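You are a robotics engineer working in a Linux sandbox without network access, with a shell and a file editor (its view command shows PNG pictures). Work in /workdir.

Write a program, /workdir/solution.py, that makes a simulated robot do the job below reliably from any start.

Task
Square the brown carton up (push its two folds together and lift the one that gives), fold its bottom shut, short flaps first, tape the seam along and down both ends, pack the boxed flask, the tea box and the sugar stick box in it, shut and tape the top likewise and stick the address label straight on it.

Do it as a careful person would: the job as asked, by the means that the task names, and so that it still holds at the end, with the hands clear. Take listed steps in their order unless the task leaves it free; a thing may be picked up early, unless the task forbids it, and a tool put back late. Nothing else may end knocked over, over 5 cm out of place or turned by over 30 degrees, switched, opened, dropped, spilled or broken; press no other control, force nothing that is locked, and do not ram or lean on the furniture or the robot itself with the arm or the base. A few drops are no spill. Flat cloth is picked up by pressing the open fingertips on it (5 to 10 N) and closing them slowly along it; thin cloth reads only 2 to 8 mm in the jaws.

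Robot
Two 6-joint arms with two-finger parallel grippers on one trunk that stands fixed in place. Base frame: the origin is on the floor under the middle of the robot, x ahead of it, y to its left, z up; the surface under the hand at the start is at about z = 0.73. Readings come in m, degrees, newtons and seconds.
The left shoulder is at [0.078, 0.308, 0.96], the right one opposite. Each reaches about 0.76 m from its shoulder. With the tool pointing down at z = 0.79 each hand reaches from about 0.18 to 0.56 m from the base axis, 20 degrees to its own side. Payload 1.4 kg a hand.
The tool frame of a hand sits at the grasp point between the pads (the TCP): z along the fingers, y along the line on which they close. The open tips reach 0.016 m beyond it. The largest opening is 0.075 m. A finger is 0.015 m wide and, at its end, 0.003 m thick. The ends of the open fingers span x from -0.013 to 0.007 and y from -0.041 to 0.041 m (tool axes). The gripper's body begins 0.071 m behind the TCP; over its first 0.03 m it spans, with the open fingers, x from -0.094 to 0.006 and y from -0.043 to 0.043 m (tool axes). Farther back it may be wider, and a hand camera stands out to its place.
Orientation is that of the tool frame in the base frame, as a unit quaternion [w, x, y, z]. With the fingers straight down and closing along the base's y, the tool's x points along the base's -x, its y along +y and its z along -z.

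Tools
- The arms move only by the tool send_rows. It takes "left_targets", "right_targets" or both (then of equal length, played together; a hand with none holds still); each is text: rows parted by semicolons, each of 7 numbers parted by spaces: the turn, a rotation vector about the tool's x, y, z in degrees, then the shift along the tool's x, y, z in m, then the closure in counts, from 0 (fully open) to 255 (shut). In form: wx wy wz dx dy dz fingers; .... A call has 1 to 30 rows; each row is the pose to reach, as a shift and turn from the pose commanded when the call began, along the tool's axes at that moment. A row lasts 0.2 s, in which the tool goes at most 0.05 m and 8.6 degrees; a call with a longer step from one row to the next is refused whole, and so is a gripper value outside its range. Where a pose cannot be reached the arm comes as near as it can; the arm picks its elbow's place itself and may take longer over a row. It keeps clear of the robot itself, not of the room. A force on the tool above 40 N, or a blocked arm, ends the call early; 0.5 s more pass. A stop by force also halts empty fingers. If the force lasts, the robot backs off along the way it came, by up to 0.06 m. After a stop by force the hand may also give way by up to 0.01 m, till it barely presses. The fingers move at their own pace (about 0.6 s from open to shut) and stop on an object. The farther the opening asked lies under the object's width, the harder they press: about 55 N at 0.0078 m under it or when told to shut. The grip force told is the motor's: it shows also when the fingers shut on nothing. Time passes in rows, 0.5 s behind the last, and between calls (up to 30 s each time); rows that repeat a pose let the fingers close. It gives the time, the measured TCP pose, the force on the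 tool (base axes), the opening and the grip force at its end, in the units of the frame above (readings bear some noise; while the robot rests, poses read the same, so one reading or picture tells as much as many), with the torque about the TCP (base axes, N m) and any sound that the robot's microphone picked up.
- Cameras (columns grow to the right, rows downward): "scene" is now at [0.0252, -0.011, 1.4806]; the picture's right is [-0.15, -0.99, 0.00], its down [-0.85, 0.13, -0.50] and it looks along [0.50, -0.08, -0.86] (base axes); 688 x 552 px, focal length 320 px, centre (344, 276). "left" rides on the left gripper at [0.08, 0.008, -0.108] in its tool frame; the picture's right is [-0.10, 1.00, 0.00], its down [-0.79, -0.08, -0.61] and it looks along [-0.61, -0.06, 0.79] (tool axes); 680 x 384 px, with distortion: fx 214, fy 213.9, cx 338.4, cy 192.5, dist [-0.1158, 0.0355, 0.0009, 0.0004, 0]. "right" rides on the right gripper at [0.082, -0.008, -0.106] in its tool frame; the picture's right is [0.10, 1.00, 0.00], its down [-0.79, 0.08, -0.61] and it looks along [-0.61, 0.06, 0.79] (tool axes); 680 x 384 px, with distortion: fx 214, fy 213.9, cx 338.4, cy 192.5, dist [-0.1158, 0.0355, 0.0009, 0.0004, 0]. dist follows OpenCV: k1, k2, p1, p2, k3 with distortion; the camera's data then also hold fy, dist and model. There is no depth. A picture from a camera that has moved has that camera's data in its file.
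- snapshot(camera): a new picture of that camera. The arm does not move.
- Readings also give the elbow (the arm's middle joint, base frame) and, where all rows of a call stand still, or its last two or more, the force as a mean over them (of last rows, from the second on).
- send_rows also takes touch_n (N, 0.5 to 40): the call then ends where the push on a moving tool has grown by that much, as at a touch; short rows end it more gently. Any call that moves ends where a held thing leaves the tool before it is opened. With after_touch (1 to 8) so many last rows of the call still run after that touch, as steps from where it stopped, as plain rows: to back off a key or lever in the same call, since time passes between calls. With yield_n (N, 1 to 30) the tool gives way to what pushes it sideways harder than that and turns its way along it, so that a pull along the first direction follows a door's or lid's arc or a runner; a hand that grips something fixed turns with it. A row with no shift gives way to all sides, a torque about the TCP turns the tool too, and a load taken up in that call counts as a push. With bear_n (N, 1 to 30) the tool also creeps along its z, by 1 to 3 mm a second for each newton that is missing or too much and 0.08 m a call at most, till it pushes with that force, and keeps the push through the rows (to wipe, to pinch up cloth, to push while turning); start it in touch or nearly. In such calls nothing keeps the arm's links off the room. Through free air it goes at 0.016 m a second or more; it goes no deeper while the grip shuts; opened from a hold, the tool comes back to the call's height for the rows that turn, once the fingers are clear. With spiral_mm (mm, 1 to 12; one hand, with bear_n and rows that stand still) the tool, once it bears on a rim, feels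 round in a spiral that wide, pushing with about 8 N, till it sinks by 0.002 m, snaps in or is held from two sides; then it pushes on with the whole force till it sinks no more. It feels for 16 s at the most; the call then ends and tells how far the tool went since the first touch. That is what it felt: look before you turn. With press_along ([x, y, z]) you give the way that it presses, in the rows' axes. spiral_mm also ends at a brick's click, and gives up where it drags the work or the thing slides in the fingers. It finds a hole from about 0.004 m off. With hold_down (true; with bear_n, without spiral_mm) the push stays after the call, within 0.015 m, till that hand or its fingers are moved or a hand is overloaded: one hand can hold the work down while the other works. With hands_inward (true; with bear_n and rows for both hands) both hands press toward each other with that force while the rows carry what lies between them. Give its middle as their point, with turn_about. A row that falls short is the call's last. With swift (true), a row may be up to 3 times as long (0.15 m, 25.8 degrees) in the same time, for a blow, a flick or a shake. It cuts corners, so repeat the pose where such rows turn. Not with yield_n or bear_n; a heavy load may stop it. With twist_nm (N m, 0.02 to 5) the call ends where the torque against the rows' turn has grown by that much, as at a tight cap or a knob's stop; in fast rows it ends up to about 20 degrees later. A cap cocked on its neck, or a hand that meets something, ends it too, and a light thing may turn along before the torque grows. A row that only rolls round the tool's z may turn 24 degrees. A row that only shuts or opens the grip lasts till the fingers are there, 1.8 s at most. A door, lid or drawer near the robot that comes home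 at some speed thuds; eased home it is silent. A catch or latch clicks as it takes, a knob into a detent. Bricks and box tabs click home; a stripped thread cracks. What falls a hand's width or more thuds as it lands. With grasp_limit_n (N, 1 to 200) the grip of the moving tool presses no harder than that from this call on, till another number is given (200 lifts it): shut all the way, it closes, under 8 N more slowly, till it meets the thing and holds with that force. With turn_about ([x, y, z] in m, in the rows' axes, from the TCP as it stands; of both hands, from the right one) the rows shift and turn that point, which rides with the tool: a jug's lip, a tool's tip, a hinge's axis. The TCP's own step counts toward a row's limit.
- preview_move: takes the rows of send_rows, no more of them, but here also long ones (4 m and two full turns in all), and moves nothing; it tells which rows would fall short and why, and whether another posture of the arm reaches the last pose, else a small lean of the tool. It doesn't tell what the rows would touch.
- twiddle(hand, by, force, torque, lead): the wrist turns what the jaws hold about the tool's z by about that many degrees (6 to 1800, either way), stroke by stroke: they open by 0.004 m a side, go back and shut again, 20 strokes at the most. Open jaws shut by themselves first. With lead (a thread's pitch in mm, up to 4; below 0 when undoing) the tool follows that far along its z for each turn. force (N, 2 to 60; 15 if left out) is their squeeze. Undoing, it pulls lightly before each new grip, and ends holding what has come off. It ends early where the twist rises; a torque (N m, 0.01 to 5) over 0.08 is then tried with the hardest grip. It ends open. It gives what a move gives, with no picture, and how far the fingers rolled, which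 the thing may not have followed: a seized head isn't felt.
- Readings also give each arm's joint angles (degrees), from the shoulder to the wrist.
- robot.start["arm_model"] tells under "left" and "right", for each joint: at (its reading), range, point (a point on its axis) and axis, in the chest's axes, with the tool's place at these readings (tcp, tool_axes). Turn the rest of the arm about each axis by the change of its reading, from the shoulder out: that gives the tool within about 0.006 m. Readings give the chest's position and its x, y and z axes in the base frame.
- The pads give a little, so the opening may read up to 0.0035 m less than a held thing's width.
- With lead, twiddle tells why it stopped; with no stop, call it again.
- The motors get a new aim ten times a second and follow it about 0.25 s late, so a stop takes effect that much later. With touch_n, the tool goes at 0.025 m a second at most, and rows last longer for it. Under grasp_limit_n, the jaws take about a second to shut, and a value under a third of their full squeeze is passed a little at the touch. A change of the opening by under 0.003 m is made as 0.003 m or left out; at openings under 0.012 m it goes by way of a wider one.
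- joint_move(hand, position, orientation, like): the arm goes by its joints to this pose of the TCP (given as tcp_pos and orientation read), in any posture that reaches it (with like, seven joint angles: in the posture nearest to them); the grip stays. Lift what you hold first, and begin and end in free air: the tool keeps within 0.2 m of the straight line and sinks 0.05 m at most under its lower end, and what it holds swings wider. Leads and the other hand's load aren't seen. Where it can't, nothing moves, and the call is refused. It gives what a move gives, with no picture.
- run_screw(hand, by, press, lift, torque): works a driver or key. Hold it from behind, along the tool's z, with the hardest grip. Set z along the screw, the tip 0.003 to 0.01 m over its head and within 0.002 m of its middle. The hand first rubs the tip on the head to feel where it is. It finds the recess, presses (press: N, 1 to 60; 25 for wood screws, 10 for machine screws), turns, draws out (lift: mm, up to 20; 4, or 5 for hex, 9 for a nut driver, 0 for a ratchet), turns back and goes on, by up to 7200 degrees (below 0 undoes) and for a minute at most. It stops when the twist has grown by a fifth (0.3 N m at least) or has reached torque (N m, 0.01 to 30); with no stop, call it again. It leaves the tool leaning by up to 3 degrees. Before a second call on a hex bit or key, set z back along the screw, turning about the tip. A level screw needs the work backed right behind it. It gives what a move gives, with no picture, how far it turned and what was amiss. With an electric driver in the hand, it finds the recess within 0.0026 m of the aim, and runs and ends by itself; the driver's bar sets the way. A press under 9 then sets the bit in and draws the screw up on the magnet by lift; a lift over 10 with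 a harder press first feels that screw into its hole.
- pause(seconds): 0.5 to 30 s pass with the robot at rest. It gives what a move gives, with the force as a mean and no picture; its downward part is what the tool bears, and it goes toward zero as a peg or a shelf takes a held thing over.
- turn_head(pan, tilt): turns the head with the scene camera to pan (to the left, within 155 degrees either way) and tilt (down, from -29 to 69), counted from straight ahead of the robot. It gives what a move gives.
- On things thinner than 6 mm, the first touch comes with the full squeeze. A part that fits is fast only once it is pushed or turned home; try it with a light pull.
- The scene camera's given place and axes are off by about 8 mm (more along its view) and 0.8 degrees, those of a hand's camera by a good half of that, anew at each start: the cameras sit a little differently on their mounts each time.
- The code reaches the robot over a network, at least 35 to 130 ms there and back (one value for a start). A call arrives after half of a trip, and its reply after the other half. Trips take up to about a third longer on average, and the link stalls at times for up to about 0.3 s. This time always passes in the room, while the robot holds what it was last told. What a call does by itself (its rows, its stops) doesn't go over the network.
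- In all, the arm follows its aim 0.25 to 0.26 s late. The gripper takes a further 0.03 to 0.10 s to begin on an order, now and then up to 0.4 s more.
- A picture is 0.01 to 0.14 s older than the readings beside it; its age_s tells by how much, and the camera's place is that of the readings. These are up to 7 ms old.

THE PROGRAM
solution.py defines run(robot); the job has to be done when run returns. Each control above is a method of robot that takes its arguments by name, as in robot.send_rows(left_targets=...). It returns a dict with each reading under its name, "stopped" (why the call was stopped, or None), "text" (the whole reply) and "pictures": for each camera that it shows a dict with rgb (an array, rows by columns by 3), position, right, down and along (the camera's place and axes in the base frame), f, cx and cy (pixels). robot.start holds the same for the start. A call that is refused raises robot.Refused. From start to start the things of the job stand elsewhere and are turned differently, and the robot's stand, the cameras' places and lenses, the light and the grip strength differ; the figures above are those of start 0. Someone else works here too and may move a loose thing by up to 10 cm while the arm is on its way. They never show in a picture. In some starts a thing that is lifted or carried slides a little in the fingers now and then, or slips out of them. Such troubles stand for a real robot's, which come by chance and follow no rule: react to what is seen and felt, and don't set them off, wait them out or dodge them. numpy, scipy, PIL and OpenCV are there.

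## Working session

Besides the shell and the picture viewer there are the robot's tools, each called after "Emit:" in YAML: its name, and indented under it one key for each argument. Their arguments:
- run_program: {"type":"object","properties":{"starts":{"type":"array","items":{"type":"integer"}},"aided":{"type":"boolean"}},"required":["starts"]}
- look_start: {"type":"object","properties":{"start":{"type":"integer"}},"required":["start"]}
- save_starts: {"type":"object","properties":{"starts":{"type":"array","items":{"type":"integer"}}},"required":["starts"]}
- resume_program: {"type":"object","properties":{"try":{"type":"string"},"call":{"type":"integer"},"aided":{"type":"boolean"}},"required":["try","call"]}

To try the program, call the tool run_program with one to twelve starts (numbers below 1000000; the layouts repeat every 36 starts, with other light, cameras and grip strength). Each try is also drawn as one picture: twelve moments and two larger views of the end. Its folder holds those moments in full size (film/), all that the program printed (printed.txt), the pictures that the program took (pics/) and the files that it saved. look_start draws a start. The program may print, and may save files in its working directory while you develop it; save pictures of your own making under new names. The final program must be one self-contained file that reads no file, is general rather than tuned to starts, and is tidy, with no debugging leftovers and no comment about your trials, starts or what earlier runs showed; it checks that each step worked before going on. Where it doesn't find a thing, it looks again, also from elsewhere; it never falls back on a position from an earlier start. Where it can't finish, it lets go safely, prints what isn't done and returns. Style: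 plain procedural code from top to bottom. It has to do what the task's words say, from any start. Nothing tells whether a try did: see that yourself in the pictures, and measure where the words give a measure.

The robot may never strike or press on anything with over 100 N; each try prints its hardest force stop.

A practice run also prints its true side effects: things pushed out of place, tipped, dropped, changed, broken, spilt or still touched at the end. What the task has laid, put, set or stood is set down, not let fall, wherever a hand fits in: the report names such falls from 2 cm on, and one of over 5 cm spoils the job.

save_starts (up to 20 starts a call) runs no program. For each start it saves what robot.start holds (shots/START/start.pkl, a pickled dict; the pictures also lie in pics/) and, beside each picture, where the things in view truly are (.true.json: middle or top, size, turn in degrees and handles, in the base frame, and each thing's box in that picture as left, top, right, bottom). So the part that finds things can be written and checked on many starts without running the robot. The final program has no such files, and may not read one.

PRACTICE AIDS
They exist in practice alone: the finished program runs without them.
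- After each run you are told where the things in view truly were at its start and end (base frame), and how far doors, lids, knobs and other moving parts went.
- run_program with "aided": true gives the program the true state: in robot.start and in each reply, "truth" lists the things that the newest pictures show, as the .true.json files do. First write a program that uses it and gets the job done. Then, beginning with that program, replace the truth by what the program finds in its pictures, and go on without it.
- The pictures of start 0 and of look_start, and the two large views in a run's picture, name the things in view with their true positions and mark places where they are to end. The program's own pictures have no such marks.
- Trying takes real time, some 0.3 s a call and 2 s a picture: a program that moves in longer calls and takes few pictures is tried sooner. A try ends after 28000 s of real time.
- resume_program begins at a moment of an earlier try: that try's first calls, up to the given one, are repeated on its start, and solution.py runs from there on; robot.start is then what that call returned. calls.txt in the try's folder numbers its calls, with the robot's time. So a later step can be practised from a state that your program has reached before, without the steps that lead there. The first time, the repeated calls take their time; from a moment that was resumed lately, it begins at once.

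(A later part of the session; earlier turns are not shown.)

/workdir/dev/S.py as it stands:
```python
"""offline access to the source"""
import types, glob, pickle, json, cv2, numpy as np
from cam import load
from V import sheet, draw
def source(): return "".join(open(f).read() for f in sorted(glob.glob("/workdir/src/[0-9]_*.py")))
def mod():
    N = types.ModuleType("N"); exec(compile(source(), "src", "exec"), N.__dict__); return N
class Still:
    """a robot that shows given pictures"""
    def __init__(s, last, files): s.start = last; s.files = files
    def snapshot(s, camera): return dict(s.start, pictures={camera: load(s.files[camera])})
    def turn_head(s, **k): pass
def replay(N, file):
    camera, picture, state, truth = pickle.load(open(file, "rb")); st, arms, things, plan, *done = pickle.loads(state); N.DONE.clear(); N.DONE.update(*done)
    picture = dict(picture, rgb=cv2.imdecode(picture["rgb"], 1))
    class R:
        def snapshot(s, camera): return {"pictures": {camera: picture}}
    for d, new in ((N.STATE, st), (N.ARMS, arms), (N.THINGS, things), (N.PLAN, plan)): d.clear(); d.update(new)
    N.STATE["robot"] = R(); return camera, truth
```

View /workdir/v/ends.png

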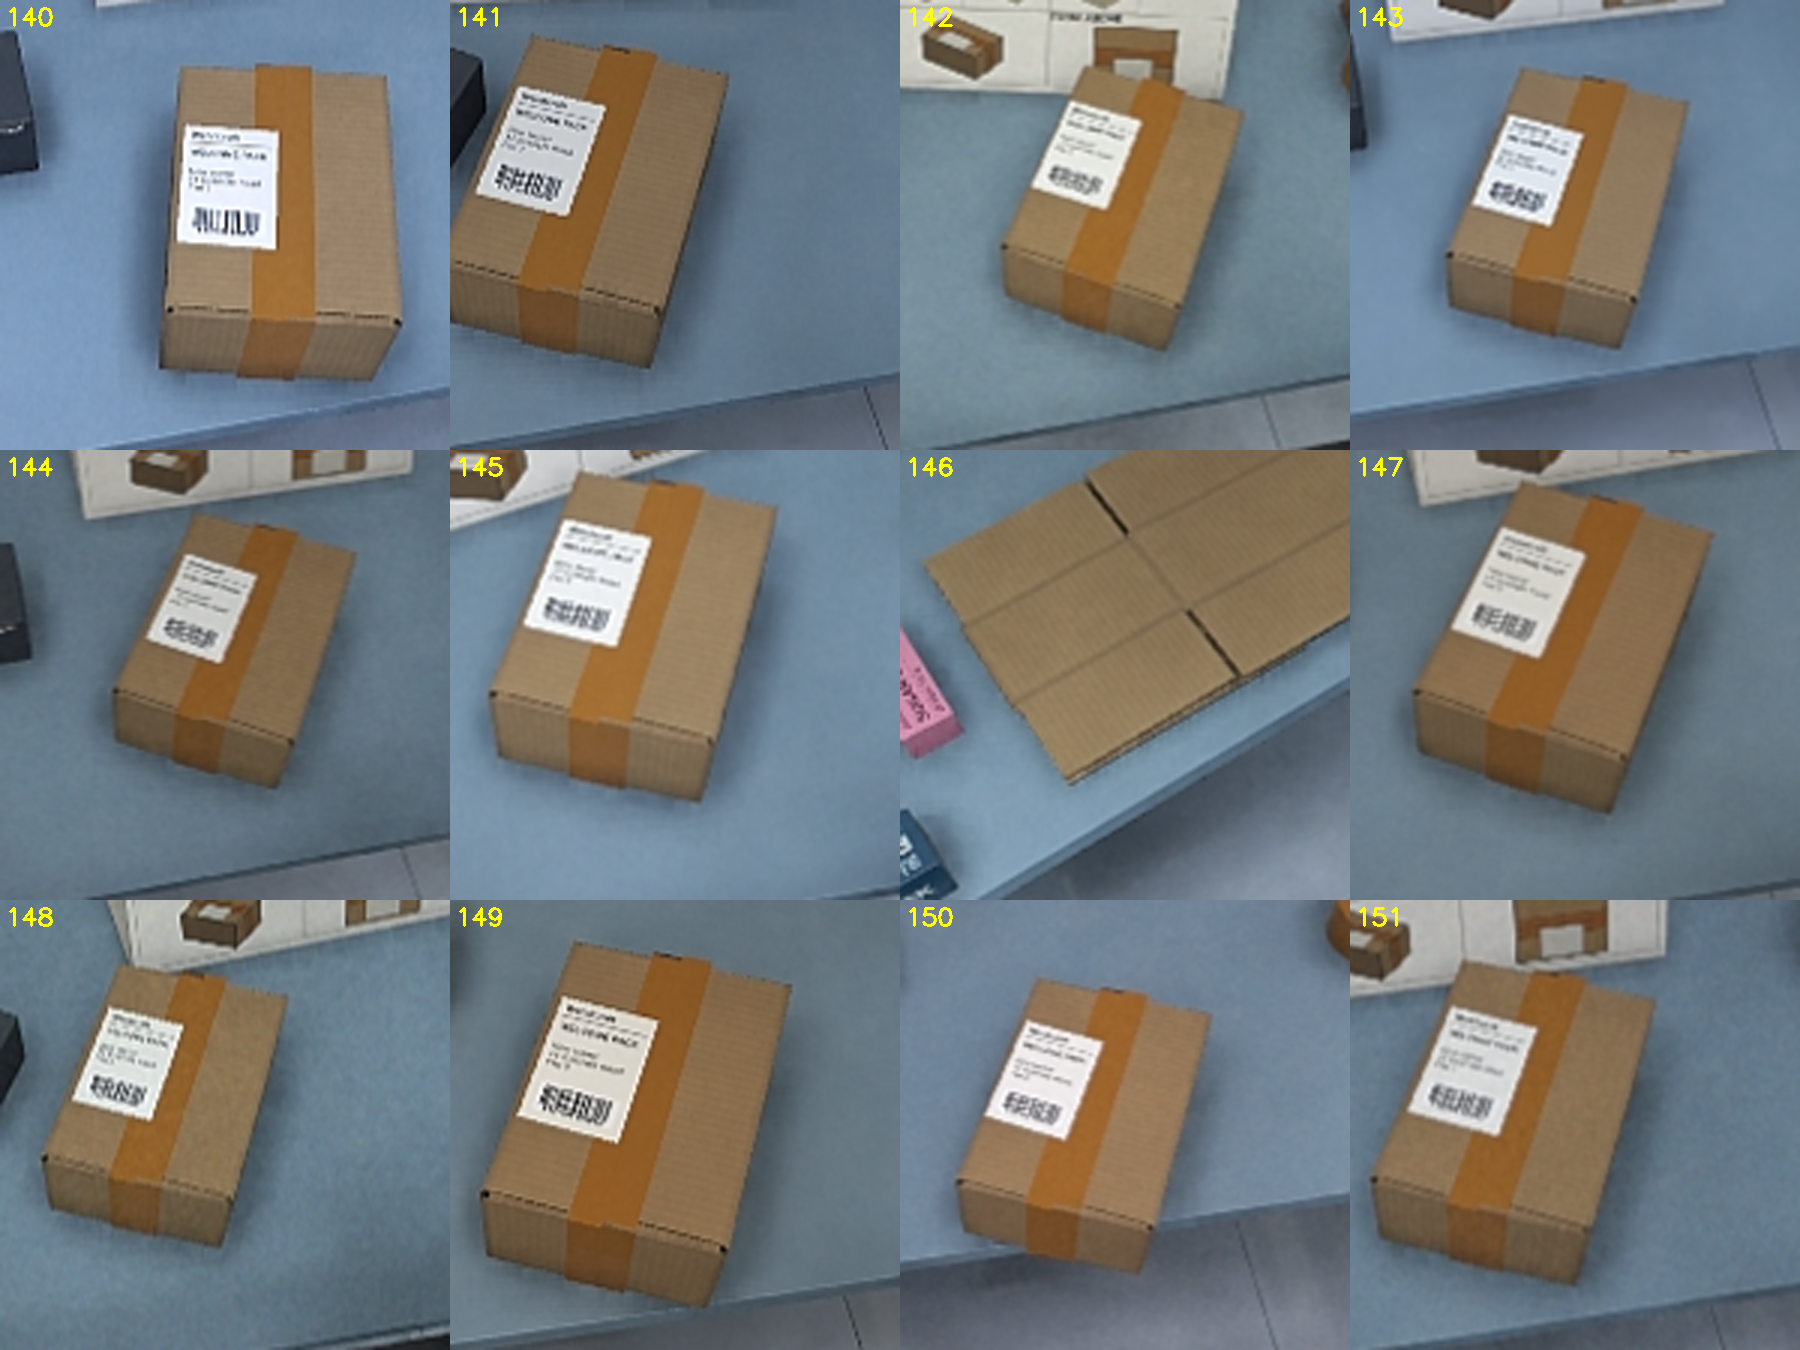

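View /workdir/runs/128_start146/pics/005_scene.png

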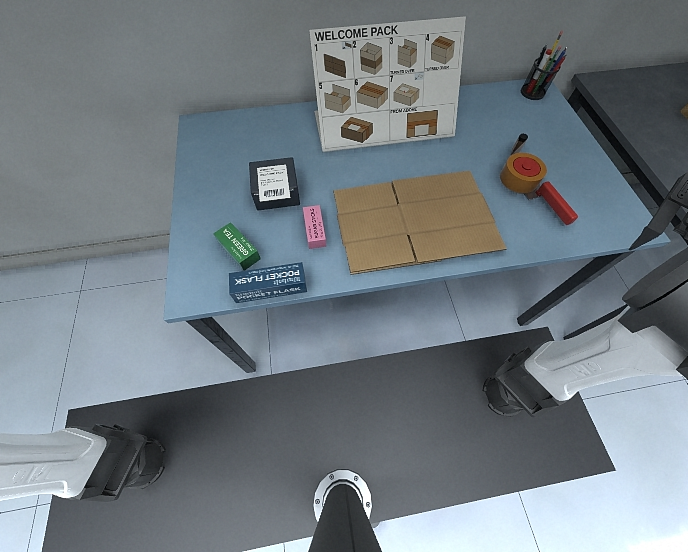

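```bash
cd /workdir && sed -n 560,860p solution.py
```

```text
        if in_front(view, part):
            cv2.fillConvexPoly(mask, cv2.convexHull(np.round(16 * project(view, part)).astype(np.int32)), 1, shift=4)
    return mask


def edge_points(view, parts, evidence, reach):
    """Where the evidence steps down near the outline of the parts: the two corners of each edge, the place between
    them, the outward direction and the pixel."""
    uv, first, spots = project(view, np.concatenate(parts)), 0, [np.zeros((0, 3))]
    for part in parts:
        hull = first + cv2.convexHull(uv[first:first + len(part)].astype(np.float32), returnPoints=False)[:, 0]
        first += len(part)
        for i, j in zip(hull, np.roll(hull, -1)) if in_front(view, part) else ():
            count = min(int(np.linalg.norm(uv[j] - uv[i]) / 2.5), 60)
            spots.append(np.c_[np.full(count, i), np.full(count, j), (np.arange(count) + 0.5) / max(count, 1)])
    i, j, part = np.concatenate(spots).T
    i, j, part = i.astype(int), j.astype(int), part[:, None]
    along = (uv[j] - uv[i]) / np.linalg.norm(uv[j] - uv[i], axis=1)[:, None]
    out = along[:, ::-1] * [1, -1]
    at = uv[i] + part * (uv[j] - uv[i])
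    outer = map_coordinates(outline(view, parts), (at + 1.8 * out).T[::-1], order=0, cval=1) == 0
    i, j, part, along, out, at = (a[outer] for a in (i, j, part, along, out, at))
    offsets = np.arange(-reach - 2, reach + 2.1, 0.25)
    across = at[:, None] + offsets[:, None] * out[:, None]
    line = np.mean([map_coordinates(evidence, (across + k * along[:, None]).T[::-1], order=1, cval=np.nan).T for k in (-1, 0, 1)], axis=0)
    step = np.nan_to_num(sum(line[:, 8 - k:len(offsets) - 8 - k] - line[:, 8 + k:len(offsets) - 8 + k] for k in (2, 4, 6, 8)) / 8)
    best = (step * (1 - 0.3 * (offsets[8:-8] / reach) ** 2)).argmax(1)
    keep = (step.max(1) > 0.3) & (best > 0) & (best < step.shape[1] - 1)
    return [a[keep] for a in (i, j, part, out, at + offsets[8 + best][:, None] * out)]


def fit(scenes, guess, spread, reaches=(10, 6, 3, 2)):
    """Moves a model till its outline lies on the steps of the evidence. scenes(x) gives, for each picture, the view,
    the model's convex parts and the evidence. Returns x and how many points of the outline agree with it."""
    x, spread = np.array(guess, float), np.array(spread, float)
    for reach in reaches:
        found = [edge_points(*scene, reach) for scene in scenes(x)]

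        def misfit(x):
            gaps = []
            for (view, parts, _), (i, j, part, out, at) in zip(scenes(x), found):
                uv = project(view, np.concatenate(parts))
                gaps.append(((uv[i] + part * (uv[j] - uv[i]) - at) * out).sum(1))
            return np.concatenate(gaps)

        gaps, step = misfit(x), np.zeros(len(x))
        slopes = np.column_stack([(misfit(x + 0.01 * change) - gaps) / 0.01 for change in np.diag(spread)])
        for scale in (1, 0.5, 0.25, 0.25, 0.25):
            weights = 1 / (1 + ((gaps + slopes @ step) / (scale * reach)) ** 2) / max(reach, 3) ** 2
            step = -np.linalg.solve(slopes.T * weights @ slopes + np.eye(len(x)), slopes.T * weights @ gaps + (x - guess) / spread)
        x = x + step * spread
    return x, int((np.abs(gaps + slopes @ step) < 1).sum())


def climb(view, model, evidence, guess, spread):
    """Shifts a model till it covers as much of the evidence as it can. Returns what it covers and its parameters."""
    evidence, reluctance = np.nan_to_num(evidence), 3 + 0.001 * outline(view, model(guess)).sum()

    def cover(x):
        mask = outline(view, model(x))
        left, top, width, height = cv2.boundingRect(mask)
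        window = np.s_[top:top + height, left:left + width]
        return (evidence[window] * mask[window]).sum() - reluctance * (((x - guess) / spread) ** 2).sum()

    x = np.array(guess, float)
    best = cover(x)
    for scale in (1, 0.5, 0.25, 0.12):
        for _ in range(8):
            before = best
            for change in np.vstack([np.diag(spread), -np.diag(spread)]) * scale:
                score = cover(x + change)
                if score > best:
                    best, x = score, x + change
            if best == before:
                break
    return best, x


def locate(view, model, evidence, guesses, spread):
    """The parameters of a model that suit a picture best, and how well they do: 1 for a whole and sharp match."""
    spread = np.array(spread, float)
    x = max((climb(view, model, evidence, np.array(guess, float), spread) for guess in guesses), key=lambda found: found[0])[1]
    x = fit(lambda x: [(view, model(x), evidence)], x, spread)[0]
    mask = outline(view, model(x))
    width = int(np.sqrt(mask.sum()) / 8) * 2 + 5
    band = np.ones((width, width))
    inside, around = evidence[mask > cv2.erode(mask, band)], evidence[cv2.dilate(mask, band) > mask]
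    if min(np.isfinite(inside).sum() - 0.2 * len(inside), np.isfinite(around).sum() - 0.15 * len(around)) <= 0:
        return x, 0.0
    return x, (np.nanmean(inside) - np.nanmean(around)) / 2


def share(pixels, region):
    """Which part of a region the pixels take up."""
    return pixels[region > 0].sum() / (np.count_nonzero(region) + 1)


def blobs(view, evidence, z, count=2):
    """Where the largest patches of evidence lie over the table, taken to be at the height z."""
    mask = cv2.morphologyEx((np.nan_to_num(evidence) > 0).astype(np.uint8), cv2.MORPH_CLOSE, np.ones((5, 5)))
    _, _, stats, middles = cv2.connectedComponentsWithStats(cv2.morphologyEx(mask, cv2.MORPH_OPEN, np.ones((3, 3))))
    spots = on_level(view, middles[1:], z)[np.argsort(-stats[1:, cv2.CC_STAT_AREA]), :2]
    near, left = STATE["edges"]
    return spots[(spots[:, 0] > near - 0.05) & (spots[:, 0] < 1.05) & (spots[:, 1] < left + 0.05) & (spots[:, 1] > -0.9)][:count]


# ---------------------------------------------------------------- the things

BOXES = {"flask": ((0.17, 0.054, 0.054), (-0.13, 0.07)), "tea": ((0.115, 0.052, 0.042), (-0.27, -0.46)), "sugar": ((0.11, 0.045, 0.035), (0.63, 0.07))}
ROLL = np.array([[0.033 + 0.055 * cos(a), 0.0075 + 0.055 * sin(a), w] for a in range(0, 360, 20) for w in (-0.024, 0.024)])
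HUB = np.array([[0.033 + 0.03 * cos(a), 0.0075 + 0.03 * sin(a), 0.024] for a in range(0, 360, 30)])
GUN = [ROLL, block((-0.09, -0.018, 0), (0.126, 0.022, 0.03))]
NOSE = block((0.1415, -0.0505, 0), (0.024, 0.024, 0.05))
SIDE_PLATE = np.array([[x, y, -0.029] for x, y in ((-0.045, 0.021), (-0.045, -0.028), (0.15, -0.06), (0.15, -0.04), (0.065, 0.02))])
ON_PLATE = (0, 0)  # the gun's roll about its length and the droop of its tail
ATTITUDES = [ON_PLATE, (90, 6), (180, 4), (270, 22), (270, -48)]
LABEL = block((-0.026, 0, 0.075), (0.114, 0.076, 0))
LEAFLET = np.array([[-0.0965, -0.21, 0], [-0.0965, 0.21, 0], [0.06, -0.21, 0.265], [0.06, 0.21, 0.265]])
FLAT = [np.array([[u + du, v, np.interp(v, (0.035, 0.203), (0.0135, 0.0055))] for du in (0, 0.091) for v in strip])
        for u in (-0.1365, -0.0455, 0.0455) for strip in ((0.203, 0.12), (0.12, 0.035), (0.035, -0.045), (-0.045, -0.125), (-0.125, -0.203))]


def shape(name, view):
    """A thing's parts in its own frame, the evidence for it in a picture, its size and the yaws at which to look for it."""
    light = np.where(view["hidden"], np.nan, view["colour"][..., 2])
    if name in BOXES:
        size, colour = BOXES[name]
        size = THINGS[name][2] if name in THINGS else size
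        return [block((0, 0, size[2] / 2), size)], without_print(tinted(view, colour), view["print"]), size, range(0, 180, 45)
    if name == "gun":
        warm = np.maximum(view["colour"][..., :2] @ (1.0, -1.0) - 0.3, 2 * view["colour"][..., 0] - 1.2)
        warm = np.where(np.isnan(light) | (distance(view, BROWN) < 0.12), np.nan, np.clip(3 * warm - 1.5, -1, 1))
        return [part + 0.029 * Z for part in GUN], warm, (0.307, 0.125, 0.058), range(0, 360, 45)
    if name == "feeder":
        grey = (distance(view, (0.08, -0.04)) < 0.2) & (view["colour"][..., 0] > -0.06)
        dark = np.where(grey & ~view["hidden"], np.clip(-2.5 * light - 1.2, -1, 1), -1)
        between = cv2.morphologyEx(cv2.morphologyEx((dark > 0).astype(np.uint8), cv2.MORPH_OPEN, np.ones((2, 2))), cv2.MORPH_CLOSE, np.ones((35, 35)))
        dark = np.where(distance(view, NEUTRAL) < 0.12, np.where(between, 1, np.nan), dark)
        return [block((0, 0, 0.0375), (0.118, 0.12, 0.075)), LABEL], dark, (0.156, 0.12, 0.075), (-20, 20)
    if name == "leaflet":
        white = np.where(distance(view, NEUTRAL) < 0.1, np.clip(12 * (light - min(0.3, np.nanmax(light) - 0.08)), -1, 1), -1)
        return [LEAFLET], without_print(np.where(np.isnan(light), np.nan, white), 31), (0.193, 0.42, 0.265, 30), (-15, 15)
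    return FLAT, tinted(view, BROWN), (0.273, 0.413, 0.014), (-20, 20)


def gun_frame(x, roll, droop):
    """The middle and the axes of the gun where it rests on the table, rolled about its length and with its tail drooping."""
    axes = turn(Z, x[2]) @ turn(Y, -droop) @ turn(X, roll)
    return on_table(*x[:2]) - (np.vstack([*GUN, NOSE, SIDE_PLATE]) @ axes[2]).min() * Z, axes


def hub_missed(view, x, attitude):
    """The part of the roll's hub that doesn't show red where it should. The gun's outline alone is much the same lying and on edge."""
    middle, axes = gun_frame(x, *attitude)
    if (view["position"] - middle) @ axes[:, 2] < 0.25 * np.linalg.norm(view["position"] - middle):
        return 0.0
    return share(view["colour"][..., 0] < 0.75, outline(view, [middle + HUB @ axes.T]) * ~view["hidden"])


def locate_gun(view, warm):
    """Looks for the gun, however it lies, wherever there is something as red as its handle. Returns its place, the match and its attitude."""
    orange = cv2.morphologyEx((distance(view, ORANGE) < 0.2).astype(np.uint8), cv2.MORPH_OPEN, np.ones((2, 2)))
    for contour in cv2.findContours(orange, cv2.RETR_EXTERNAL, cv2.CHAIN_APPROX_SIMPLE)[0]:
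        cv2.fillConvexPoly(orange, cv2.convexHull(contour), 1)
    red, found = (view["colour"][..., 0] > 0.7) & (orange == 0), [(None, 0, ON_PLATE)]
    for attitude in ATTITUDES:
        middle, axes = gun_frame((0, 0, 0), *attitude)
        *parts, plate, tail = [middle - TABLE * Z + part @ axes.T for part in (*GUN, SIDE_PLATE, block((-0.106, -0.018, 0), (0.06, 0.008, 0.012)))]
        for spot in blobs(view, red, TABLE + tail[:, 2].mean(), 4):
            guesses = [(*(spot - (turn(Z, yaw) @ tail.mean(0))[:2]), yaw) for yaw in range(0, 360, 10)]
            x = max(guesses, key=lambda guess: np.fmax(warm[outline(view, posed(parts, *guess)) > 0], -0.1).sum())
            for _ in range(3):
                middle, axes = gun_frame(x, *attitude)
                covered = cv2.dilate(outline(view, posed([plate], *x)), np.ones((5, 5))) * ((view["position"] - middle) @ axes[:, 2] < 0)
                x, match = locate(view, lambda x: posed(parts, *x), np.where((covered > 0) & (warm < 0), np.nan, warm), [x], (0.02, 0.02, 12))
                bar = outline(view, posed([tail], *x)) * ~view["hidden"]
                found.append((x, match - 0.4 * share(warm > 0, covered) - 0.3 * (share(~red, bar) + hub_missed(view, x, attitude)), attitude))
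    return max(found, key=lambda option: option[1])


def find(name, view, tipped=False):
    """Looks for a thing near where it was, then anywhere on the table, and notes its place. Returns how well it is seen, or 0.
    A `tipped` box has come to stand on its end, or to lie again."""
    parts, evidence, size, yaws = shape(name, view)
    if tipped:
        parts, size = [block((0, 0, size[0] / 2), size[::-1])], size[::-1]

    def near(guesses):
        if not guesses:
            return None, 0, ON_PLATE
        x, match = locate(view, lambda x: posed(parts, *x), evidence, guesses, (0.02, 0.02, 12))
        return x, match - 0.3 * (name == "gun" and hub_missed(view, x, ON_PLATE)), ON_PLATE

    found = [near([(*THINGS[name][0][:2], THINGS[name][1])] if name in THINGS and not tipped else [])]
    if name == "gun" and found[0][1] < 0.78:
        found.append(locate_gun(view, evidence))
    if max(match for _, match, _ in found) < 0.6:
        found.append(near([(*spot, yaw) for spot in blobs(view, evidence, TABLE + size[2] / 2) for yaw in yaws]))
    x, match, attitude = max(found, key=lambda option: option[1])
    if match < (0.62 if tipped else 0.5):
        return 0
    THINGS[name] = (on_table(*x[:2]), wrap(x[2]), (0.307, 0.125, 0.15) if attitude[0] % 180 else size)
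    if name == "gun":
        STATE["attitude"] = attitude
    return match


def find_either_way(name, view, close_view):
    """Like `find`, but a box is taken to have tipped if that suits the picture much better, or if a hand's picture agrees on it."""
    match = find(name, view)
    if name not in BOXES or match > 0.7 and not close_view or not all(map(at_rest, HANDS)):
        return match
    before = dict(THINGS)
    close = close_view and find(name, close_view, True) and THINGS[name]
    THINGS.update(before)
    rival = find(name, view, True)
    if rival > match + 0.08 or rival and close and np.linalg.norm(close[0] - THINGS[name][0]) < 0.012:
        return rival
    THINGS.update(before)
    return match


def find_edges(view):
    """The x of the table's near edge and the y of its left edge."""
    blue = ((distance(view, (0, 0)) < 0.07) & (view["colour"][..., 2] > -0.45)).astype(np.uint8)
    _, labels, stats, _ = cv2.connectedComponentsWithStats(cv2.morphologyEx(blue, cv2.MORPH_OPEN, np.ones((3, 3))))
    areas = np.r_[0, stats[1:, cv2.CC_STAT_AREA]]
    spots = on_level(view, np.argwhere(areas[labels] > 0.15 * areas.max())[:, ::-1], TABLE)
    STATE["edges"] = np.percentile(spots[:, 0], 0.5), np.percentile(spots[:, 1], 99.7)


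def survey(*needed, close_view=None):
    """Notes anew where the needed things are; where one isn't seen, looks again with the hands aside and the head turned."""
    for pan in (None, -10, 15, -35):
        if pan is not None:
            rest(*[hand for hand in HANDS if not ARMS[hand]["held"] and not ARMS[hand]["way"][3].any()])
            STATE["robot"].turn_head(pan=pan, tilt=62)
        view = look()
        needed = [name for name in needed if not find_either_way(name, view, close_view)]
        if pan is not None:
            STATE["robot"].turn_head(pan=-10, tilt=62)
        if not needed:
            return
    raise Trouble("can't find the " + " and the ".join(needed))


def glance():
    """Notes things that have clearly been moved. The arms may hide too much of them to tell more."""
    view = look()
    for name, before in list(THINGS.items()):
        if name in (*BOXES, "gun") and (find(name, view) < 0.68 or np.linalg.norm(THINGS[name][0] - before[0]) < 0.025):
            THINGS[name] = before


# ---------------------------------------------------------------- the carton

# A standing carton's yaw points to its far long wall; a lying one's along its flaps, from the near ones to the far ones.
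RIM = {"bottom up": 0.187, "upright": 0.105}
LYING = {"lying": (0.273, 0.247, 0.177), "on end": (0.193, 0.177, 0.247)}
FLAP = 0.085
OPEN, SHUT = (0, 0, 0, 0), (90, 90, 90, 90)


def carton_parts(form, shear, folds):
    """The walls and the upper flaps (left, near, right, far), which are folded inward by these angles."""
    if form in LYING:
        walls = block((0, 0, LYING[form][2] / 2), LYING[form])
        return [walls + np.outer(walls[:, 2], sin(shear) * Y + (cos(shear) - 1) * Z)]
    rim = np.array([[x, y + x * sin(shear), RIM[form]] for x, y in ((0.0885, 0.1235), (-0.0885, 0.1235), (-0.0885, -0.1235), (0.0885, -0.1235))])
    parts = [np.vstack([rim, rim * [1, 1, 0]])]
    for a, b, fold in zip(rim, np.roll(rim, -1, axis=0), folds):
        edge = FLAP * (cos(fold) * Z + sin(fold) * np.cross(Z, b - a) / np.linalg.norm(b - a))
        parts.append(np.array([a, b, a + edge, b + edge]))
    return parts


def carton_at(form, place, folds=OPEN):
    size = LYING[form] if form in LYING else (0.177, 0.247, RIM[form] + 0.004 + FLAP * cos(min(*folds, 90)))
    return on_table(*place[0][:2]), place[1], size


def note_carton(form, place, folds=OPEN):
    THINGS["carton"] = carton_at(form, place, folds)
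    STATE.update(form=form, folds=np.array(folds, float))


def on_rim(form, place):
    return on_table(*place[0][:2]) + RIM.get(form, 0) * Z, place[1]


def drawings(view):
    """The colours of the leaflet's drawings of cartons; NaN elsewhere."""
    leaflet = outline(view, posed([LEAFLET], *THINGS["leaflet"][0][:2], THINGS["leaflet"][1]))
    return np.where(cv2.dilate(leaflet * (tinted(view, BROWN) > 0), np.ones((5, 5)))[..., None] > 0, view["colour"], np.nan)


def match_carton(view, form, folds, wide):
    """How well the carton is seen in this form, near where it was or anywhere, and its place, shear and folds."""
    evidence, shears = np.where(np.isnan(STATE["drawings"][..., 0]), tinted(view, BROWN), np.nan), (0, -35, -65) if form == "lying" else (0,)
    guesses = [(*THINGS["carton"][0][:2], THINGS["carton"][1], 0, *folds)] if "carton" in THINGS else []
    if wide:
```

```bash
cd /workdir && sed -n 860,1080p solution.py; cat dev/first.py; cat dev/tapes.py
```

```text
    if wide:
        guesses += [(*(spot - 0.085 * sin(shear) * heading(yaw + 90)[:2]), yaw, shear, *folds) for shear in shears
                    for yaw in ((-25, 0, 25) if form in LYING else range(-60, 91, 30))
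                    for spot in blobs(view, evidence, TABLE + 0.1, 1)]
    if not guesses:
        return 0, form, None
    spread = (0.02, 0.02, 12, 2 if "bottom taped" in DONE else 15 if form == "lying" else 5, 4, 4, 4, 4)
    x, match = locate(view, lambda x: posed(carton_parts(form, x[3], x[4:]), *x[:3]), evidence, guesses, spread)
    x[2] = wrap(x[2], 180) if form in LYING else wrap(x[2] - 30, 180) + 30
    return match, form, x


def accept_carton(match, form, x):
    check(match > 0.65, "the carton isn't seen")
    note_carton(form, (x[:2], x[2]), x[4:])
    STATE["shear"] = x[3]
    return on_rim(form, THINGS["carton"])


def find_carton(folds=None):
    """Looks for the carton, whose flaps should stand at `folds`, where it should be and then anywhere.
    Returns the middle of its rim (of its footprint while it lies) and its yaw."""
    folds = STATE["folds"] if folds is None else folds
    found = match_carton(look(), STATE["form"], folds, False)
    if found[0] < 0.72:
        found = match_carton(look(), STATE["form"], folds, True)
    return accept_carton(*found)


def confirm_carton():
    """Makes sure that the carton is still where it was when the hands set out, unless the arms hide too much of it."""
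    name, view = "flat" if "flat" in THINGS else "carton", look()
    centre, yaw, size = before = THINGS[name]
    if view["hidden"][outline(view, posed([block(size[2] / 2 * Z, size)], *centre[:2], yaw)) > 0].mean() > 0.65:
        return
    if name == "flat":
        match, now, THINGS[name] = find(name, view), THINGS[name], before
    else:
        match, _, x = match_carton(view, STATE["form"], STATE["folds"], False)
        now = x[:2], x[2]
    check(match > 0.55 and apart((centre[:2], yaw), (now[0][:2], now[1])) < 0.02, "the carton was moved")


def sprung_back():
    """The angles at which the upper flaps stand when they are let go."""
    return np.maximum(0.58 * (STATE["bent"] - 12.6), 0)


def plausible(view, match, form, x):
    """A match of the outline counts less if the top has the wrong shade: a face is bright, an open carton is dark inside."""
    if x is None:
        return 0
    corners = np.vstack(posed(carton_parts(form, x[3], x[4:]), *x[:3]))
    top = outline(view, [corners[corners[:, 2] > corners[:, 2].max() - 0.03]])
    bright = share(view["colour"][..., 2] > -0.3, top)
    expected = 1 if form in LYING else np.interp(x[4:].min(), (10, 45, 80), (0.15, 0.7, 1))
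    return match - 0.5 * abs(bright - expected) + 0.02 * (form == STATE["form"])


def recognise_carton():
    """Finds out how the carton stands after it was tipped, or after something went wrong."""
    if STATE["bent"].any():
        forms = [(STATE["form"], sprung_back())] + [(STATE["form"], SHUT)] * (STATE["strips"] > 0)
    elif "bottom taped" in DONE:
        forms = [("upright", OPEN)] + [("bottom up", SHUT), ("on end", OPEN)] * (not DONE & set(BOXES))
    else:
        forms = [("lying", OPEN)] + [("bottom up", OPEN)] * (STATE["form"] != "flat")
    view = look()
    found = max((match_carton(view, form, folds, True) for form, folds in forms), key=lambda found: plausible(view, *found))
    if STATE["form"] in ("flat", "lying") and find("flat", view) > max(found[0] - 0.05, 0.65):
        THINGS.pop("carton", None)
        STATE["form"] = "flat"
    else:
        accept_carton(*found)
        THINGS.pop("flat", None)
        STATE["sealed"] = STATE["bent"].any() and STATE["folds"].min() > 75


# ---------------------------------------------------------------- calibration

LOOKS = {"left": [((0.30, 0.12, 0.90), (-25, 85, 0)), ((0.42, 0.10, 0.88), (-40, 60, 0)), ((0.40, 0.20, 0.90), (20, 75, 0)),
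                  ((0.42, 0.05, 0.90), (-75, 35, 50)), ((0.42, 0.05, 0.90), (-60, 30, -60))],
         "right": [((0.30, -0.30, 0.90), (20, 85, 0)), ((0.42, -0.25, 0.88), (5, 55, 0)), ((0.40, -0.45, 0.90), (30, 70, 0)),
                   ((0.43, -0.28, 0.88), (55, 46, 0)), ((0.42, -0.22, 0.90), (20, 30, -90))]}


def calibrate_scene():
    """Finds how the scene camera sits on its mount from the outline of the robot's own base plate."""
    STATE["robot"].turn_head(pan=-10, tilt=62)
    view = look()
    dark = -2 * np.exp(2 * view["colour"][..., 2])
    fits = [fit(lambda x: [(corrected(view, x), [PLATE], dark)], np.zeros(6), (0.01, 0.01, 0.02, 0.02, 0.02, 0.02), (40, 28, 20, 14, 10, 7, 4, 2, 2)[first:])
            for first in (0, 1, 3)]
    error, agree = max(fits, key=lambda found: found[1])
    check(agree > 90, "the base plate isn't seen")
    STATE["mount"]["scene"] = STATE["mount"]["scene"] + error
    find_edges(corrected(view, error))


def take_looks(hand):
    """Pictures of the things from several postures, each with the pose at which it was taken."""
    looks = []
    for p, angles in LOOKS[hand]:
        travel(hand, way(p, tool(*angles), WIDE))
        looks.append((look(hand), joints(hand), pose(hand)))
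    rest(hand)
    return looks


def calibrate_arm(hand, looks, home):
    """Finds the hand camera's place from the fingers in its pictures, then the offsets of the joints from the things in them.
    The readings' position is about true in the posture `home`."""
    view, _, (p, R) = looks[0]
    light = np.log(cv2.GaussianBlur(np.max([v["rgb"].mean(2) for v, _, _ in looks], axis=0), (0, 0), 0.7) + 1)
    dark = 1 - (np.clip(light - np.median(light[300:330, 300:380]), 0.15, 0.75) - 0.15) / 0.3
    fingers = [p + (part * [1, SIDE[hand], 1]) @ R.T for part in FINGERS]
    mount = fit(lambda x: [(corrected(view, np.r_[x, 0, 0, 0]), fingers, dark)], np.zeros(3), np.full(3, 0.005), (24, 16, 10, 5, 3, 2))[0]
    marks = []
    for view, q, at in looks:
        for name in (*BOXES, "flat"):
            parts, evidence = shape(name, view)[:2]
            marks.append((posed(parts, *THINGS[name][0][:2], THINGS[name][1]), evidence))

    def shift(x):
        return forward(hand, home)[0][4] - forward(hand, home + x[:6])[0][4] + x[6:9]

    def scenes(x):
        views = []
        for view, q, at in looks:
            points, axes = forward(hand, q + x[:6])
            views += [carried(corrected(view, np.r_[mount, x[9:]]), at, (points[4] + shift(x), axes))] * 4
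        return [(view, *mark) for view, mark in zip(views, marks)]

    x, agree = fit(scenes, np.zeros(12), (0.7, 0.7, 0.7, 2.5, 2.5, 2.5) + (0.002,) * 3 + (0.005,) * 3, (24, 16, 10, 6, 3, 2))
    check(agree > 300, "the %s hand's pictures don't match the scene" % hand)
    STATE["mount"][hand] = np.r_[mount, x[9:]]
    ARMS[hand].update(offset=x[:6], shift=shift(x))
    ARMS[hand]["way"] = way(*pose(hand), WIDE)


def get_bearings():
    rest(*HANDS)
    STATE["table colour"].clear()
    calibrate_scene()
    THINGS.clear()
    names = (*BOXES, "flat", "gun", "feeder", "leaflet")
    survey(*names)
    STATE["drawings"] = drawings(look())
    STATE.setdefault("gun place", THINGS["gun"])
    for hand in HANDS:
        if not ARMS[hand]["offset"].any():
            before, looks = dict(THINGS), take_looks(hand)
            survey(*names)
            check(all(apart(before[name], THINGS[name]) < 0.015 for name in (*BOXES, "flat")), "something was moved")
            calibrate_arm(hand, looks, ARMS[hand]["home"])
    DONE.add("bearings")


# ---------------------------------------------------------------- moving loose things

# A grasp is a thing's name with the TCP's place and the tool's axes in the thing's own frame.
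WEIGHT = {"flask": 2.5, "tea": 0.7, "sugar": 1.0, "gun": 3.8}
GUN_BALLS = np.array([[0.033, 0.0075, 0.029, 0.06], [0.1, -0.035, 0.029, 0.036], [0.135, -0.045, 0.029, 0.03],
                      [-0.09, -0.018, 0.029, 0.02], [-0.135, -0.018, 0.029, 0.02]])
HANDLE = np.array([-0.052, -0.018, 0.026])
FOR_TAPING = ("gun", HANDLE, tool(180, 105))


def box_grasp(name, pitch, ahead):
    return name, np.array([ahead, 0, THINGS[name][2][2] - 0.004]), tool(0, pitch)


def holding(grasp, origin, axes, width=0.0, borne=1.0, push=(0, 0, 0), at=(0, 0, 0)):
    """The way that puts a grasped thing's frame at `origin`, bears part of its weight and pushes at its point `at`."""
    name, spot, grip = grasp
    weight, balance = borne * WEIGHT[name] * Z, np.array([0.02 * (name == "gun"), 0, 0.025])
    twist = np.cross(axes @ (balance - spot), weight) + np.cross(axes @ (at - spot), push)
    return way(origin + axes @ spot, axes @ grip, width, weight + push, twist=twist)


def over(grasp, place, rise, width=0.0, borne=0.0):
    return holding(grasp, place[0] + rise * Z, turn(Z, place[1]), width, borne)


def cover(grasp, size=None):
    """Balls, in the tool's axes, that cover a grasped thing."""
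    name, spot, grip = grasp
    balls = GUN_BALLS
    if name in BOXES:
        length, width, height = size
        balls = np.array([[x, 0, height / 2, 0.65 * width] for x in np.linspace(-0.5, 0.5, 4) * (length - width)])
    return [np.c_[(balls[:, :3] - spot) @ grip, balls[:, 3]]]


def grasp_ease(hand, grasp, place, things):
    return ease(hand, [over(grasp, place, rise, WIDE) for rise in (0, 0.075)], things)


def hovering(hand, place):
    """The way in which a held thing hangs over a place; higher if something tall stands close by."""
    ways = [over(ARMS[hand]["grasp"], place, rise, borne=1) for rise in (0.075, 0.11)]
    return max(ways, key=lambda option: ease(hand, [option], obstacles(), ARMS[hand]["held"]))


def pick_up(hand, grasp, yaw):
    """Takes a thing, whose yaw is counted as `yaw`, and lifts it a little."""
    name = grasp[0]
    place = THINGS[name] = (THINGS[name][0], yaw, THINGS[name][2])
    hover = max(0.06, place[2][2] - grasp[1][2] + 0.025)
    travel(hand, over(grasp, place, hover, WIDE))
    view = look(hand)
    if find(name, view) and apart(place, THINGS[name]) < (0.022 if name == "gun" else 0.015):
        place = blend(place, (THINGS[name][0], yaw + wrap(THINGS[name][1] - yaw, 180)), 0 if name == "gun" else 0.6)
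    else:
        rest(hand)
        survey(name, close_view=view)
        check(apart(place, THINGS[name]) < 0.012 and THINGS[name][2] == place[2], "the %s was moved" % name)
        travel(hand, over(grasp, place, hover, WIDE))
    move(hand, over(grasp, place, 0.04, WIDE), speed=0.06)
    trim(hand)
    move(hand, over(grasp, place, 0, WIDE), speed=0.06)
"""first look of every start that was run: calibrates the scene and finds the things offline"""
import sys, glob, pickle, os
from S import *
def firsts():
    out = {}
    for d in sorted(glob.glob("/workdir/runs/*_start*")):
        if int(os.path.basename(d)[:3]) >= 101 and os.path.exists(d + "/pics/005_scene.png") and os.path.exists(d + "/pics/006_scene.png"):
            out[int(d.split("start")[1])] = d
    return out
def setup(N, d):
    base = pickle.load(open(glob.glob("/workdir/runs/122_start83/dbg/look_00[56].pkl")[0], "rb"))
    st, arms, things, plan, *done = pickle.loads(base[2])
    for dd, new in ((N.STATE, st), (N.ARMS, arms), (N.THINGS, {}), (N.PLAN, {})): dd.clear(); dd.update(new)
    N.STATE["table colour"] = {}; N.STATE["mount"] = {c: np.zeros(6) for c in ("scene", "left", "right")}
    r = Still({}, {"scene": d + "/pics/005_scene.png"}); N.STATE["robot"] = r
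    N.calibrate_scene(); r.files["scene"] = d + "/pics/006_scene.png"
    return N.look()
def one(item):
    s, d = item; N = mod()
    try: view = setup(N, d)
    except Exception as e: return s, repr(e)
    m = {n: round(float(N.find(n, view)), 2) for n in (*N.BOXES, "flat", "gun", "feeder", "leaflet")}
    t = N.THINGS.get("leaflet")
    extra = ""
    if t:
        mask = N.outline(view, N.posed([N.LEAFLET], *t[0][:2], t[1])); c = view["colour"]
        ins = c[cv2.erode(mask, np.ones((5, 5))) > 0]; ins = ins[ins[:, 2] > np.percentile(ins[:, 2], 50)]
        ring = c[cv2.dilate(mask, np.ones((15, 15))) > cv2.dilate(mask, np.ones((5, 5)))]; wall = ring[np.hypot(ring[:, 0] - .18, ring[:, 1] + .13) < 0.1]
        extra = "at %s %.0f paper %s wall %s" % (np.round(t[0][:2], 3), t[1], np.round(np.median(ins, 0), 2), np.round(np.percentile(wall[:, 2], 80), 2) if len(wall) else None)
    return s, " ".join("%.2f" % v for v in m.values()) + " " + extra
if __name__ == "__main__":
    from multiprocessing import Pool
    for s, r in sorted(Pool(os.cpu_count()).map(one, list(firsts().items())), key=lambda x: (x[0] % 36, x[0])): print(s % 36, s, r)
#!/usr/bin/env python3
"""tapes.py RUN -> v/tapes_K.png: per try the bottom tape (scene), bottom far wall, top far wall (right camera), packed carton"""
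import sys, glob, json, numpy as np, cv2, os
run = sys.argv[1]
def crop(f, half=85):
    j = json.load(open(f[:-4] + ".json")); im = cv2.imread(f)
    p = np.array([0.43, -0.2, 0.83]) - j["position"]
    u = j["cx"] + j["f"] * (p @ j["right"]) / (p @ j["along"]); v = j["cy"] + j["f"] * (p @ j["down"]) / (p @ j["along"])
    return cv2.resize(cv2.getRectSubPix(im, (2 * half, 2 * half), (float(u), float(v))), (250, 250), interpolation=cv2.INTER_CUBIC)
rows = []
for d in sorted(glob.glob(f"/workdir/runs/{run}_start*"), key=lambda s: int(s.split("start")[1])):
    num = lambda f: int(os.path.basename(f).split("_")[0])
    scenes = sorted(glob.glob(d + "/pics/*_scene.png"), key=num)
    far = [f for f in sorted(glob.glob(d + "/pics/*_right.png"), key=num) if num(f) > 100 and json.load(open(f[:-4] + ".json"))["along"][2] > -0.15 and json.load(open(f[:-4] + ".json"))["position"][0] > 0.47 and json.load(open(f[:-4] + ".json"))["position"][1] > -0.5]
    print(d[-3:], [num(f) for f in far])
    lefts = [f for f in sorted(glob.glob(d + "/pics/*_left.png"), key=num) if num(f) > 200]
    bottom = [f for f in far if num(f) < num(lefts[0])][-1]; top = far[-1]
    tiles = [crop([f for f in scenes if num(f) < num(bottom)][-1])]
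    for f in (bottom, top):
        im = cv2.imread(f)[::-1, ::-1][184:, :400].astype(float)
        tiles.append(cv2.resize(np.clip(im * 1.9, 0, 255).astype(np.uint8), (230, 250)))
    after = [f for f in scenes if num(f) > num(lefts[-1]) and num(f) < num(top)]
    tiles.append(crop(after[min(4, len(after) - 1)]))
    c = np.hstack(tiles); cv2.putText(c, d.split("start")[1], (5, 25), 0, 0.8, (0, 255, 255), 2); rows.append(c)
while len(rows) % 2: rows.append(np.zeros_like(rows[0]))
cv2.imwrite("/workdir/v/tapes.png", np.vstack([np.hstack(rows[i:i + 2]) for i in range(0, len(rows), 2)]))
```

```bash
cd /workdir/dev && sed -i 's/^    bottom = \[f/    if not far: continue\n    bottom = [f/' tapes.py && time python3 first.py 2>&1 | tail -80; sed -n 470,556p ../solution.py
```

```text
0 144 0.77 0.74 0.77 0.93 0.83 0.73 0.85 at [ 0.834 -0.302] -1 paper [ 0.19 -0.16  0.43] wall 0.13
1 145 0.77 0.78 0.78 0.86 0.83 0.66 0.83 at [ 0.806 -0.124] 11 paper [ 0.2  -0.14  0.44] wall 0.15
2 146 0.79 0.80 0.79 0.91 0.83 0.71 0.00 
3 147 0.78 0.75 0.77 0.89 0.82 0.70 0.82 at [ 0.809 -0.284] 2 paper [ 0.19 -0.15  0.41] wall 0.08
4 148 0.80 0.82 0.78 0.90 0.81 0.74 0.76 at [ 0.772 -0.338] 5 paper [ 0.19 -0.15  0.4 ] wall 0.11
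5 149 0.84 0.78 0.78 0.92 0.85 0.81 0.74 at [ 0.887 -0.143] 1 paper [ 0.19 -0.15  0.48] wall 0.14
6 150 0.74 0.73 0.77 0.90 0.79 0.73 0.79 at [ 0.949 -0.242] 0 paper [ 0.19 -0.15  0.38] wall 0.07
7 151 0.79 0.74 0.80 0.89 0.82 0.71 0.74 at [ 0.777 -0.131] 0 paper [ 0.19 -0.15  0.44] wall 0.09
13 121 0.79 0.82 0.80 0.92 0.84 0.63 0.84 at [ 0.773 -0.298] -0 paper [ 0.2  -0.15  0.44] wall 0.14
15 123 0.78 0.72 0.62 0.82 0.79 0.70 0.82 at [ 0.883 -0.213] -0 paper [ 0.16 -0.08  0.28] wall 0.07
18 126 0.78 0.72 0.81 0.92 0.78 0.67 0.70 at [ 0.861 -0.275] -2 paper [ 0.19 -0.15  0.44] wall 0.12
23 131 0.79 0.82 0.79 0.87 0.83 0.73 0.72 at [ 0.767 -0.133] -7 paper [ 0.19 -0.15  0.48] wall 0.13
24 132 0.82 0.84 0.76 0.91 0.82 0.56 0.80 at [ 0.792 -0.246] -5 paper [ 0.21 -0.16  0.43] wall 0.09
25 133 0.77 0.70 0.80 0.89 0.80 0.72 0.82 at [ 0.759 -0.239] 12 paper [ 0.19 -0.15  0.42] wall 0.11
26 134 0.81 0.78 0.78 0.92 0.82 0.71 0.79 at [ 0.776 -0.261] 6 paper [ 0.19 -0.15  0.41] wall 0.09
27 135 0.78 0.75 0.77 0.87 0.80 0.69 0.83 at [ 0.823 -0.198] -2 paper [ 0.19 -0.14  0.43] wall 0.1
28 136 0.81 0.72 0.75 0.91 0.83 0.70 0.76 at [ 0.945 -0.305] -4 paper [ 0.19 -0.13  0.42] wall 0.12
29 137 0.81 0.76 0.75 0.90 0.80 0.71 0.80 at [ 0.819 -0.25 ] -0 paper [ 0.19 -0.15  0.42] wall 0.1
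30 138 0.64 0.71 0.77 0.90 0.82 0.73 0.82 at [ 0.873 -0.351] -1 paper [ 0.19 -0.15  0.44] wall 0.14
31 139 0.77 0.81 0.76 0.89 0.81 0.70 0.72 at [ 0.81  -0.316] -7 paper [ 0.18 -0.13  0.36] wall 0.06
32 140 0.84 0.77 0.79 0.91 0.84 0.67 0.80 at [ 0.871 -0.35 ] -0 paper [ 0.2  -0.14  0.4 ] wall 0.09
33 141 0.83 0.75 0.80 0.87 0.84 0.74 0.67 at [ 0.862 -0.203] -7 paper [ 0.2  -0.15  0.43] wall 0.11
34 142 0.76 0.73 0.77 0.90 0.79 0.73 0.85 at [ 0.757 -0.161] -14 paper [ 0.19 -0.14  0.45] wall 0.12
35 143 0.81 0.73 0.75 0.87 0.78 0.67 0.77 at [ 0.868 -0.238] -1 paper [ 0.2  -0.15  0.42] wall 0.11

def project(view, points):
    d = (points - view["position"]) @ view["axes"]
    return view["middle"] + view["f"] * d[..., :2] / np.maximum(d[..., 2:], 0.02)


def on_level(view, pixels, z):
    rays = np.c_[(pixels - view["middle"]) / view["f"], np.ones(len(pixels))] @ view["axes"].T
    return view["position"] + rays * (z - view["position"][2]) / rays[:, 2:]


def corrected(view, error):
    """The view of a camera that is shifted and turned on its mount."""
    return dict(view, position=view["position"] + view["axes"] @ error[:3], axes=view["axes"] @ Rotation.from_rotvec(error[3:]).as_matrix())


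def carried(view, old, new):
    """The view of a camera that rides along from one pose of the tool to another."""
    R = new[1] @ old[1].T
    return dict(view, position=new[0] + R @ (view["position"] - old[0]), axes=R @ view["axes"])


def develop(picture, camera):
    """A picture without distortion and its colours, where the robot's readings place it."""
    rgb = np.asarray(picture["rgb"])
    if picture.get("dist") is not None:
        lens = np.array([[picture["f"], 0, picture["cx"]], [0, picture["fy"], picture["cy"]], [0, 0, 1]])
        rgb = cv2.undistort(rgb, lens, np.array(picture["dist"], float))
    light = np.log(cv2.GaussianBlur(rgb.astype(np.float32), (0, 0), 0.7) + 1)
    colour = np.dstack([light[..., 0] - light[..., 1], light[..., 2] - light[..., 1], light[..., 1]])
    if camera not in STATE["table colour"]:
        bright = colour[colour[..., 2] > np.percentile(colour[..., 2], 30)]
        blueness = bright[:, 1] - bright[:, 0]
        STATE["table colour"][camera] = np.median(bright[blueness > np.percentile(blueness, 95) - 0.08], axis=0)
    return {"rgb": rgb, "colour": colour - STATE["table colour"][camera], "f": picture["f"], "position": np.array(picture["position"]),
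            "axes": np.column_stack([picture[k] for k in ("right", "down", "along")]),
            "middle": np.array([picture["cx"], picture["cy"]]) - 0.5, "print": 7 if camera == "scene" else 31}


def look(camera="scene"):
    """A new picture, from where the camera truly is, with the parts marked that the robot hides."""
    picture = STATE["robot"].snapshot(camera=camera)["pictures"][camera]
    view = corrected(develop(picture, camera), STATE["mount"][camera])
    if camera in HANDS:
        view = carried(view, read_pose(camera), pose(camera))
    arms = np.zeros(view["rgb"].shape[:2], np.uint8)
    for hand in HANDS:
        middles, radii = present_body(hand)
        middles, radii = np.vstack([middles, np.linspace(root(hand), middles[0], 6)]), np.r_[radii, np.full(6, 0.06)]
        for pixel, depth, radius in zip(project(view, middles), (middles - view["position"]) @ view["axes"][:, 2], radii):
            if depth > 0.05:
                cv2.circle(arms, (int(pixel[0]), int(pixel[1])), int(view["f"] * (radius + 0.02) / depth), 1, -1)
    grey = (distance(view, NEUTRAL) < 0.13) | (view["colour"][..., 2] < -1.6)
    solid = cv2.morphologyEx((grey * arms).astype(np.uint8), cv2.MORPH_OPEN, np.ones((4, 4)))
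    if camera == "scene":
        solid |= outline(view, [PLATE])
    return dict(view, hidden=cv2.dilate(solid, np.ones((5, 5))) > 0)


def distance(view, colour):
    return np.hypot(view["colour"][..., 0] - colour[0], view["colour"][..., 1] - colour[1])


def tinted(view, colour):
    """Evidence for a colour: +1 on it, -1 on the table and on grey, NaN on other colours and behind the arms."""
    length = np.hypot(*colour)
    along = view["colour"][..., :2] @ colour / length
    aside = view["colour"][..., :2] @ (colour[1], -colour[0]) / length
    other = (np.abs(aside) > 0.16 + 0.1 * length) & (distance(view, NEUTRAL) > 0.13)
    evidence = np.where(distance(view, NEUTRAL) < 0.06, -1, np.clip(2 * along / length - 1, -1, 1))
    return np.where(other | view["hidden"], np.nan, evidence).astype(np.float32)


def without_print(evidence, width):
    """Evidence for a convex thing with the print and the glare on it left out; these may cut it by this width."""
    patches = cv2.morphologyEx(cv2.morphologyEx((evidence > 0).astype(np.uint8), cv2.MORPH_OPEN, np.ones((3, 3))), cv2.MORPH_CLOSE, np.ones((width, width)))
    for contour in cv2.findContours(patches, cv2.RETR_EXTERNAL, cv2.CHAIN_APPROX_SIMPLE)[0]:
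        hull = cv2.convexHull(contour)
        if cv2.contourArea(hull) < 1.7 * cv2.contourArea(contour):
            cv2.fillConvexPoly(patches, hull, 1)
    return np.where((cv2.erode(patches, np.ones((5, 5))) > 0) & ~(evidence > 0.5), 0.5, evidence)


def in_front(view, points):
    return ((points - view["position"]) @ view["axes"][:, 2]).min() > 0.03


real	0m15.028s
user	0m27.952s
sys	0m0.558s
```

```bash
cd /workdir && python3 dev/tapes.py 128 | tail -12
```

```text
140 [343, 546]
141 [269, 518]
142 [267, 497]
143 [333, 538]
144 [266, 467]
145 [293, 514]
146 []
147 [316, 533]
148 [268, 505]
149 [505]Traceback (most recent call last):
  File "/workdir/dev/tapes.py", line 18, in <module>
    bottom = [f for f in far if num(f) < num(lefts[0])][-1]; top = far[-1]
             ~~~~~~~~~~~~~~~~~~~~~~~~~~~~~~~~~~~~~~~~~~^^^^
IndexError: list index out of range
```

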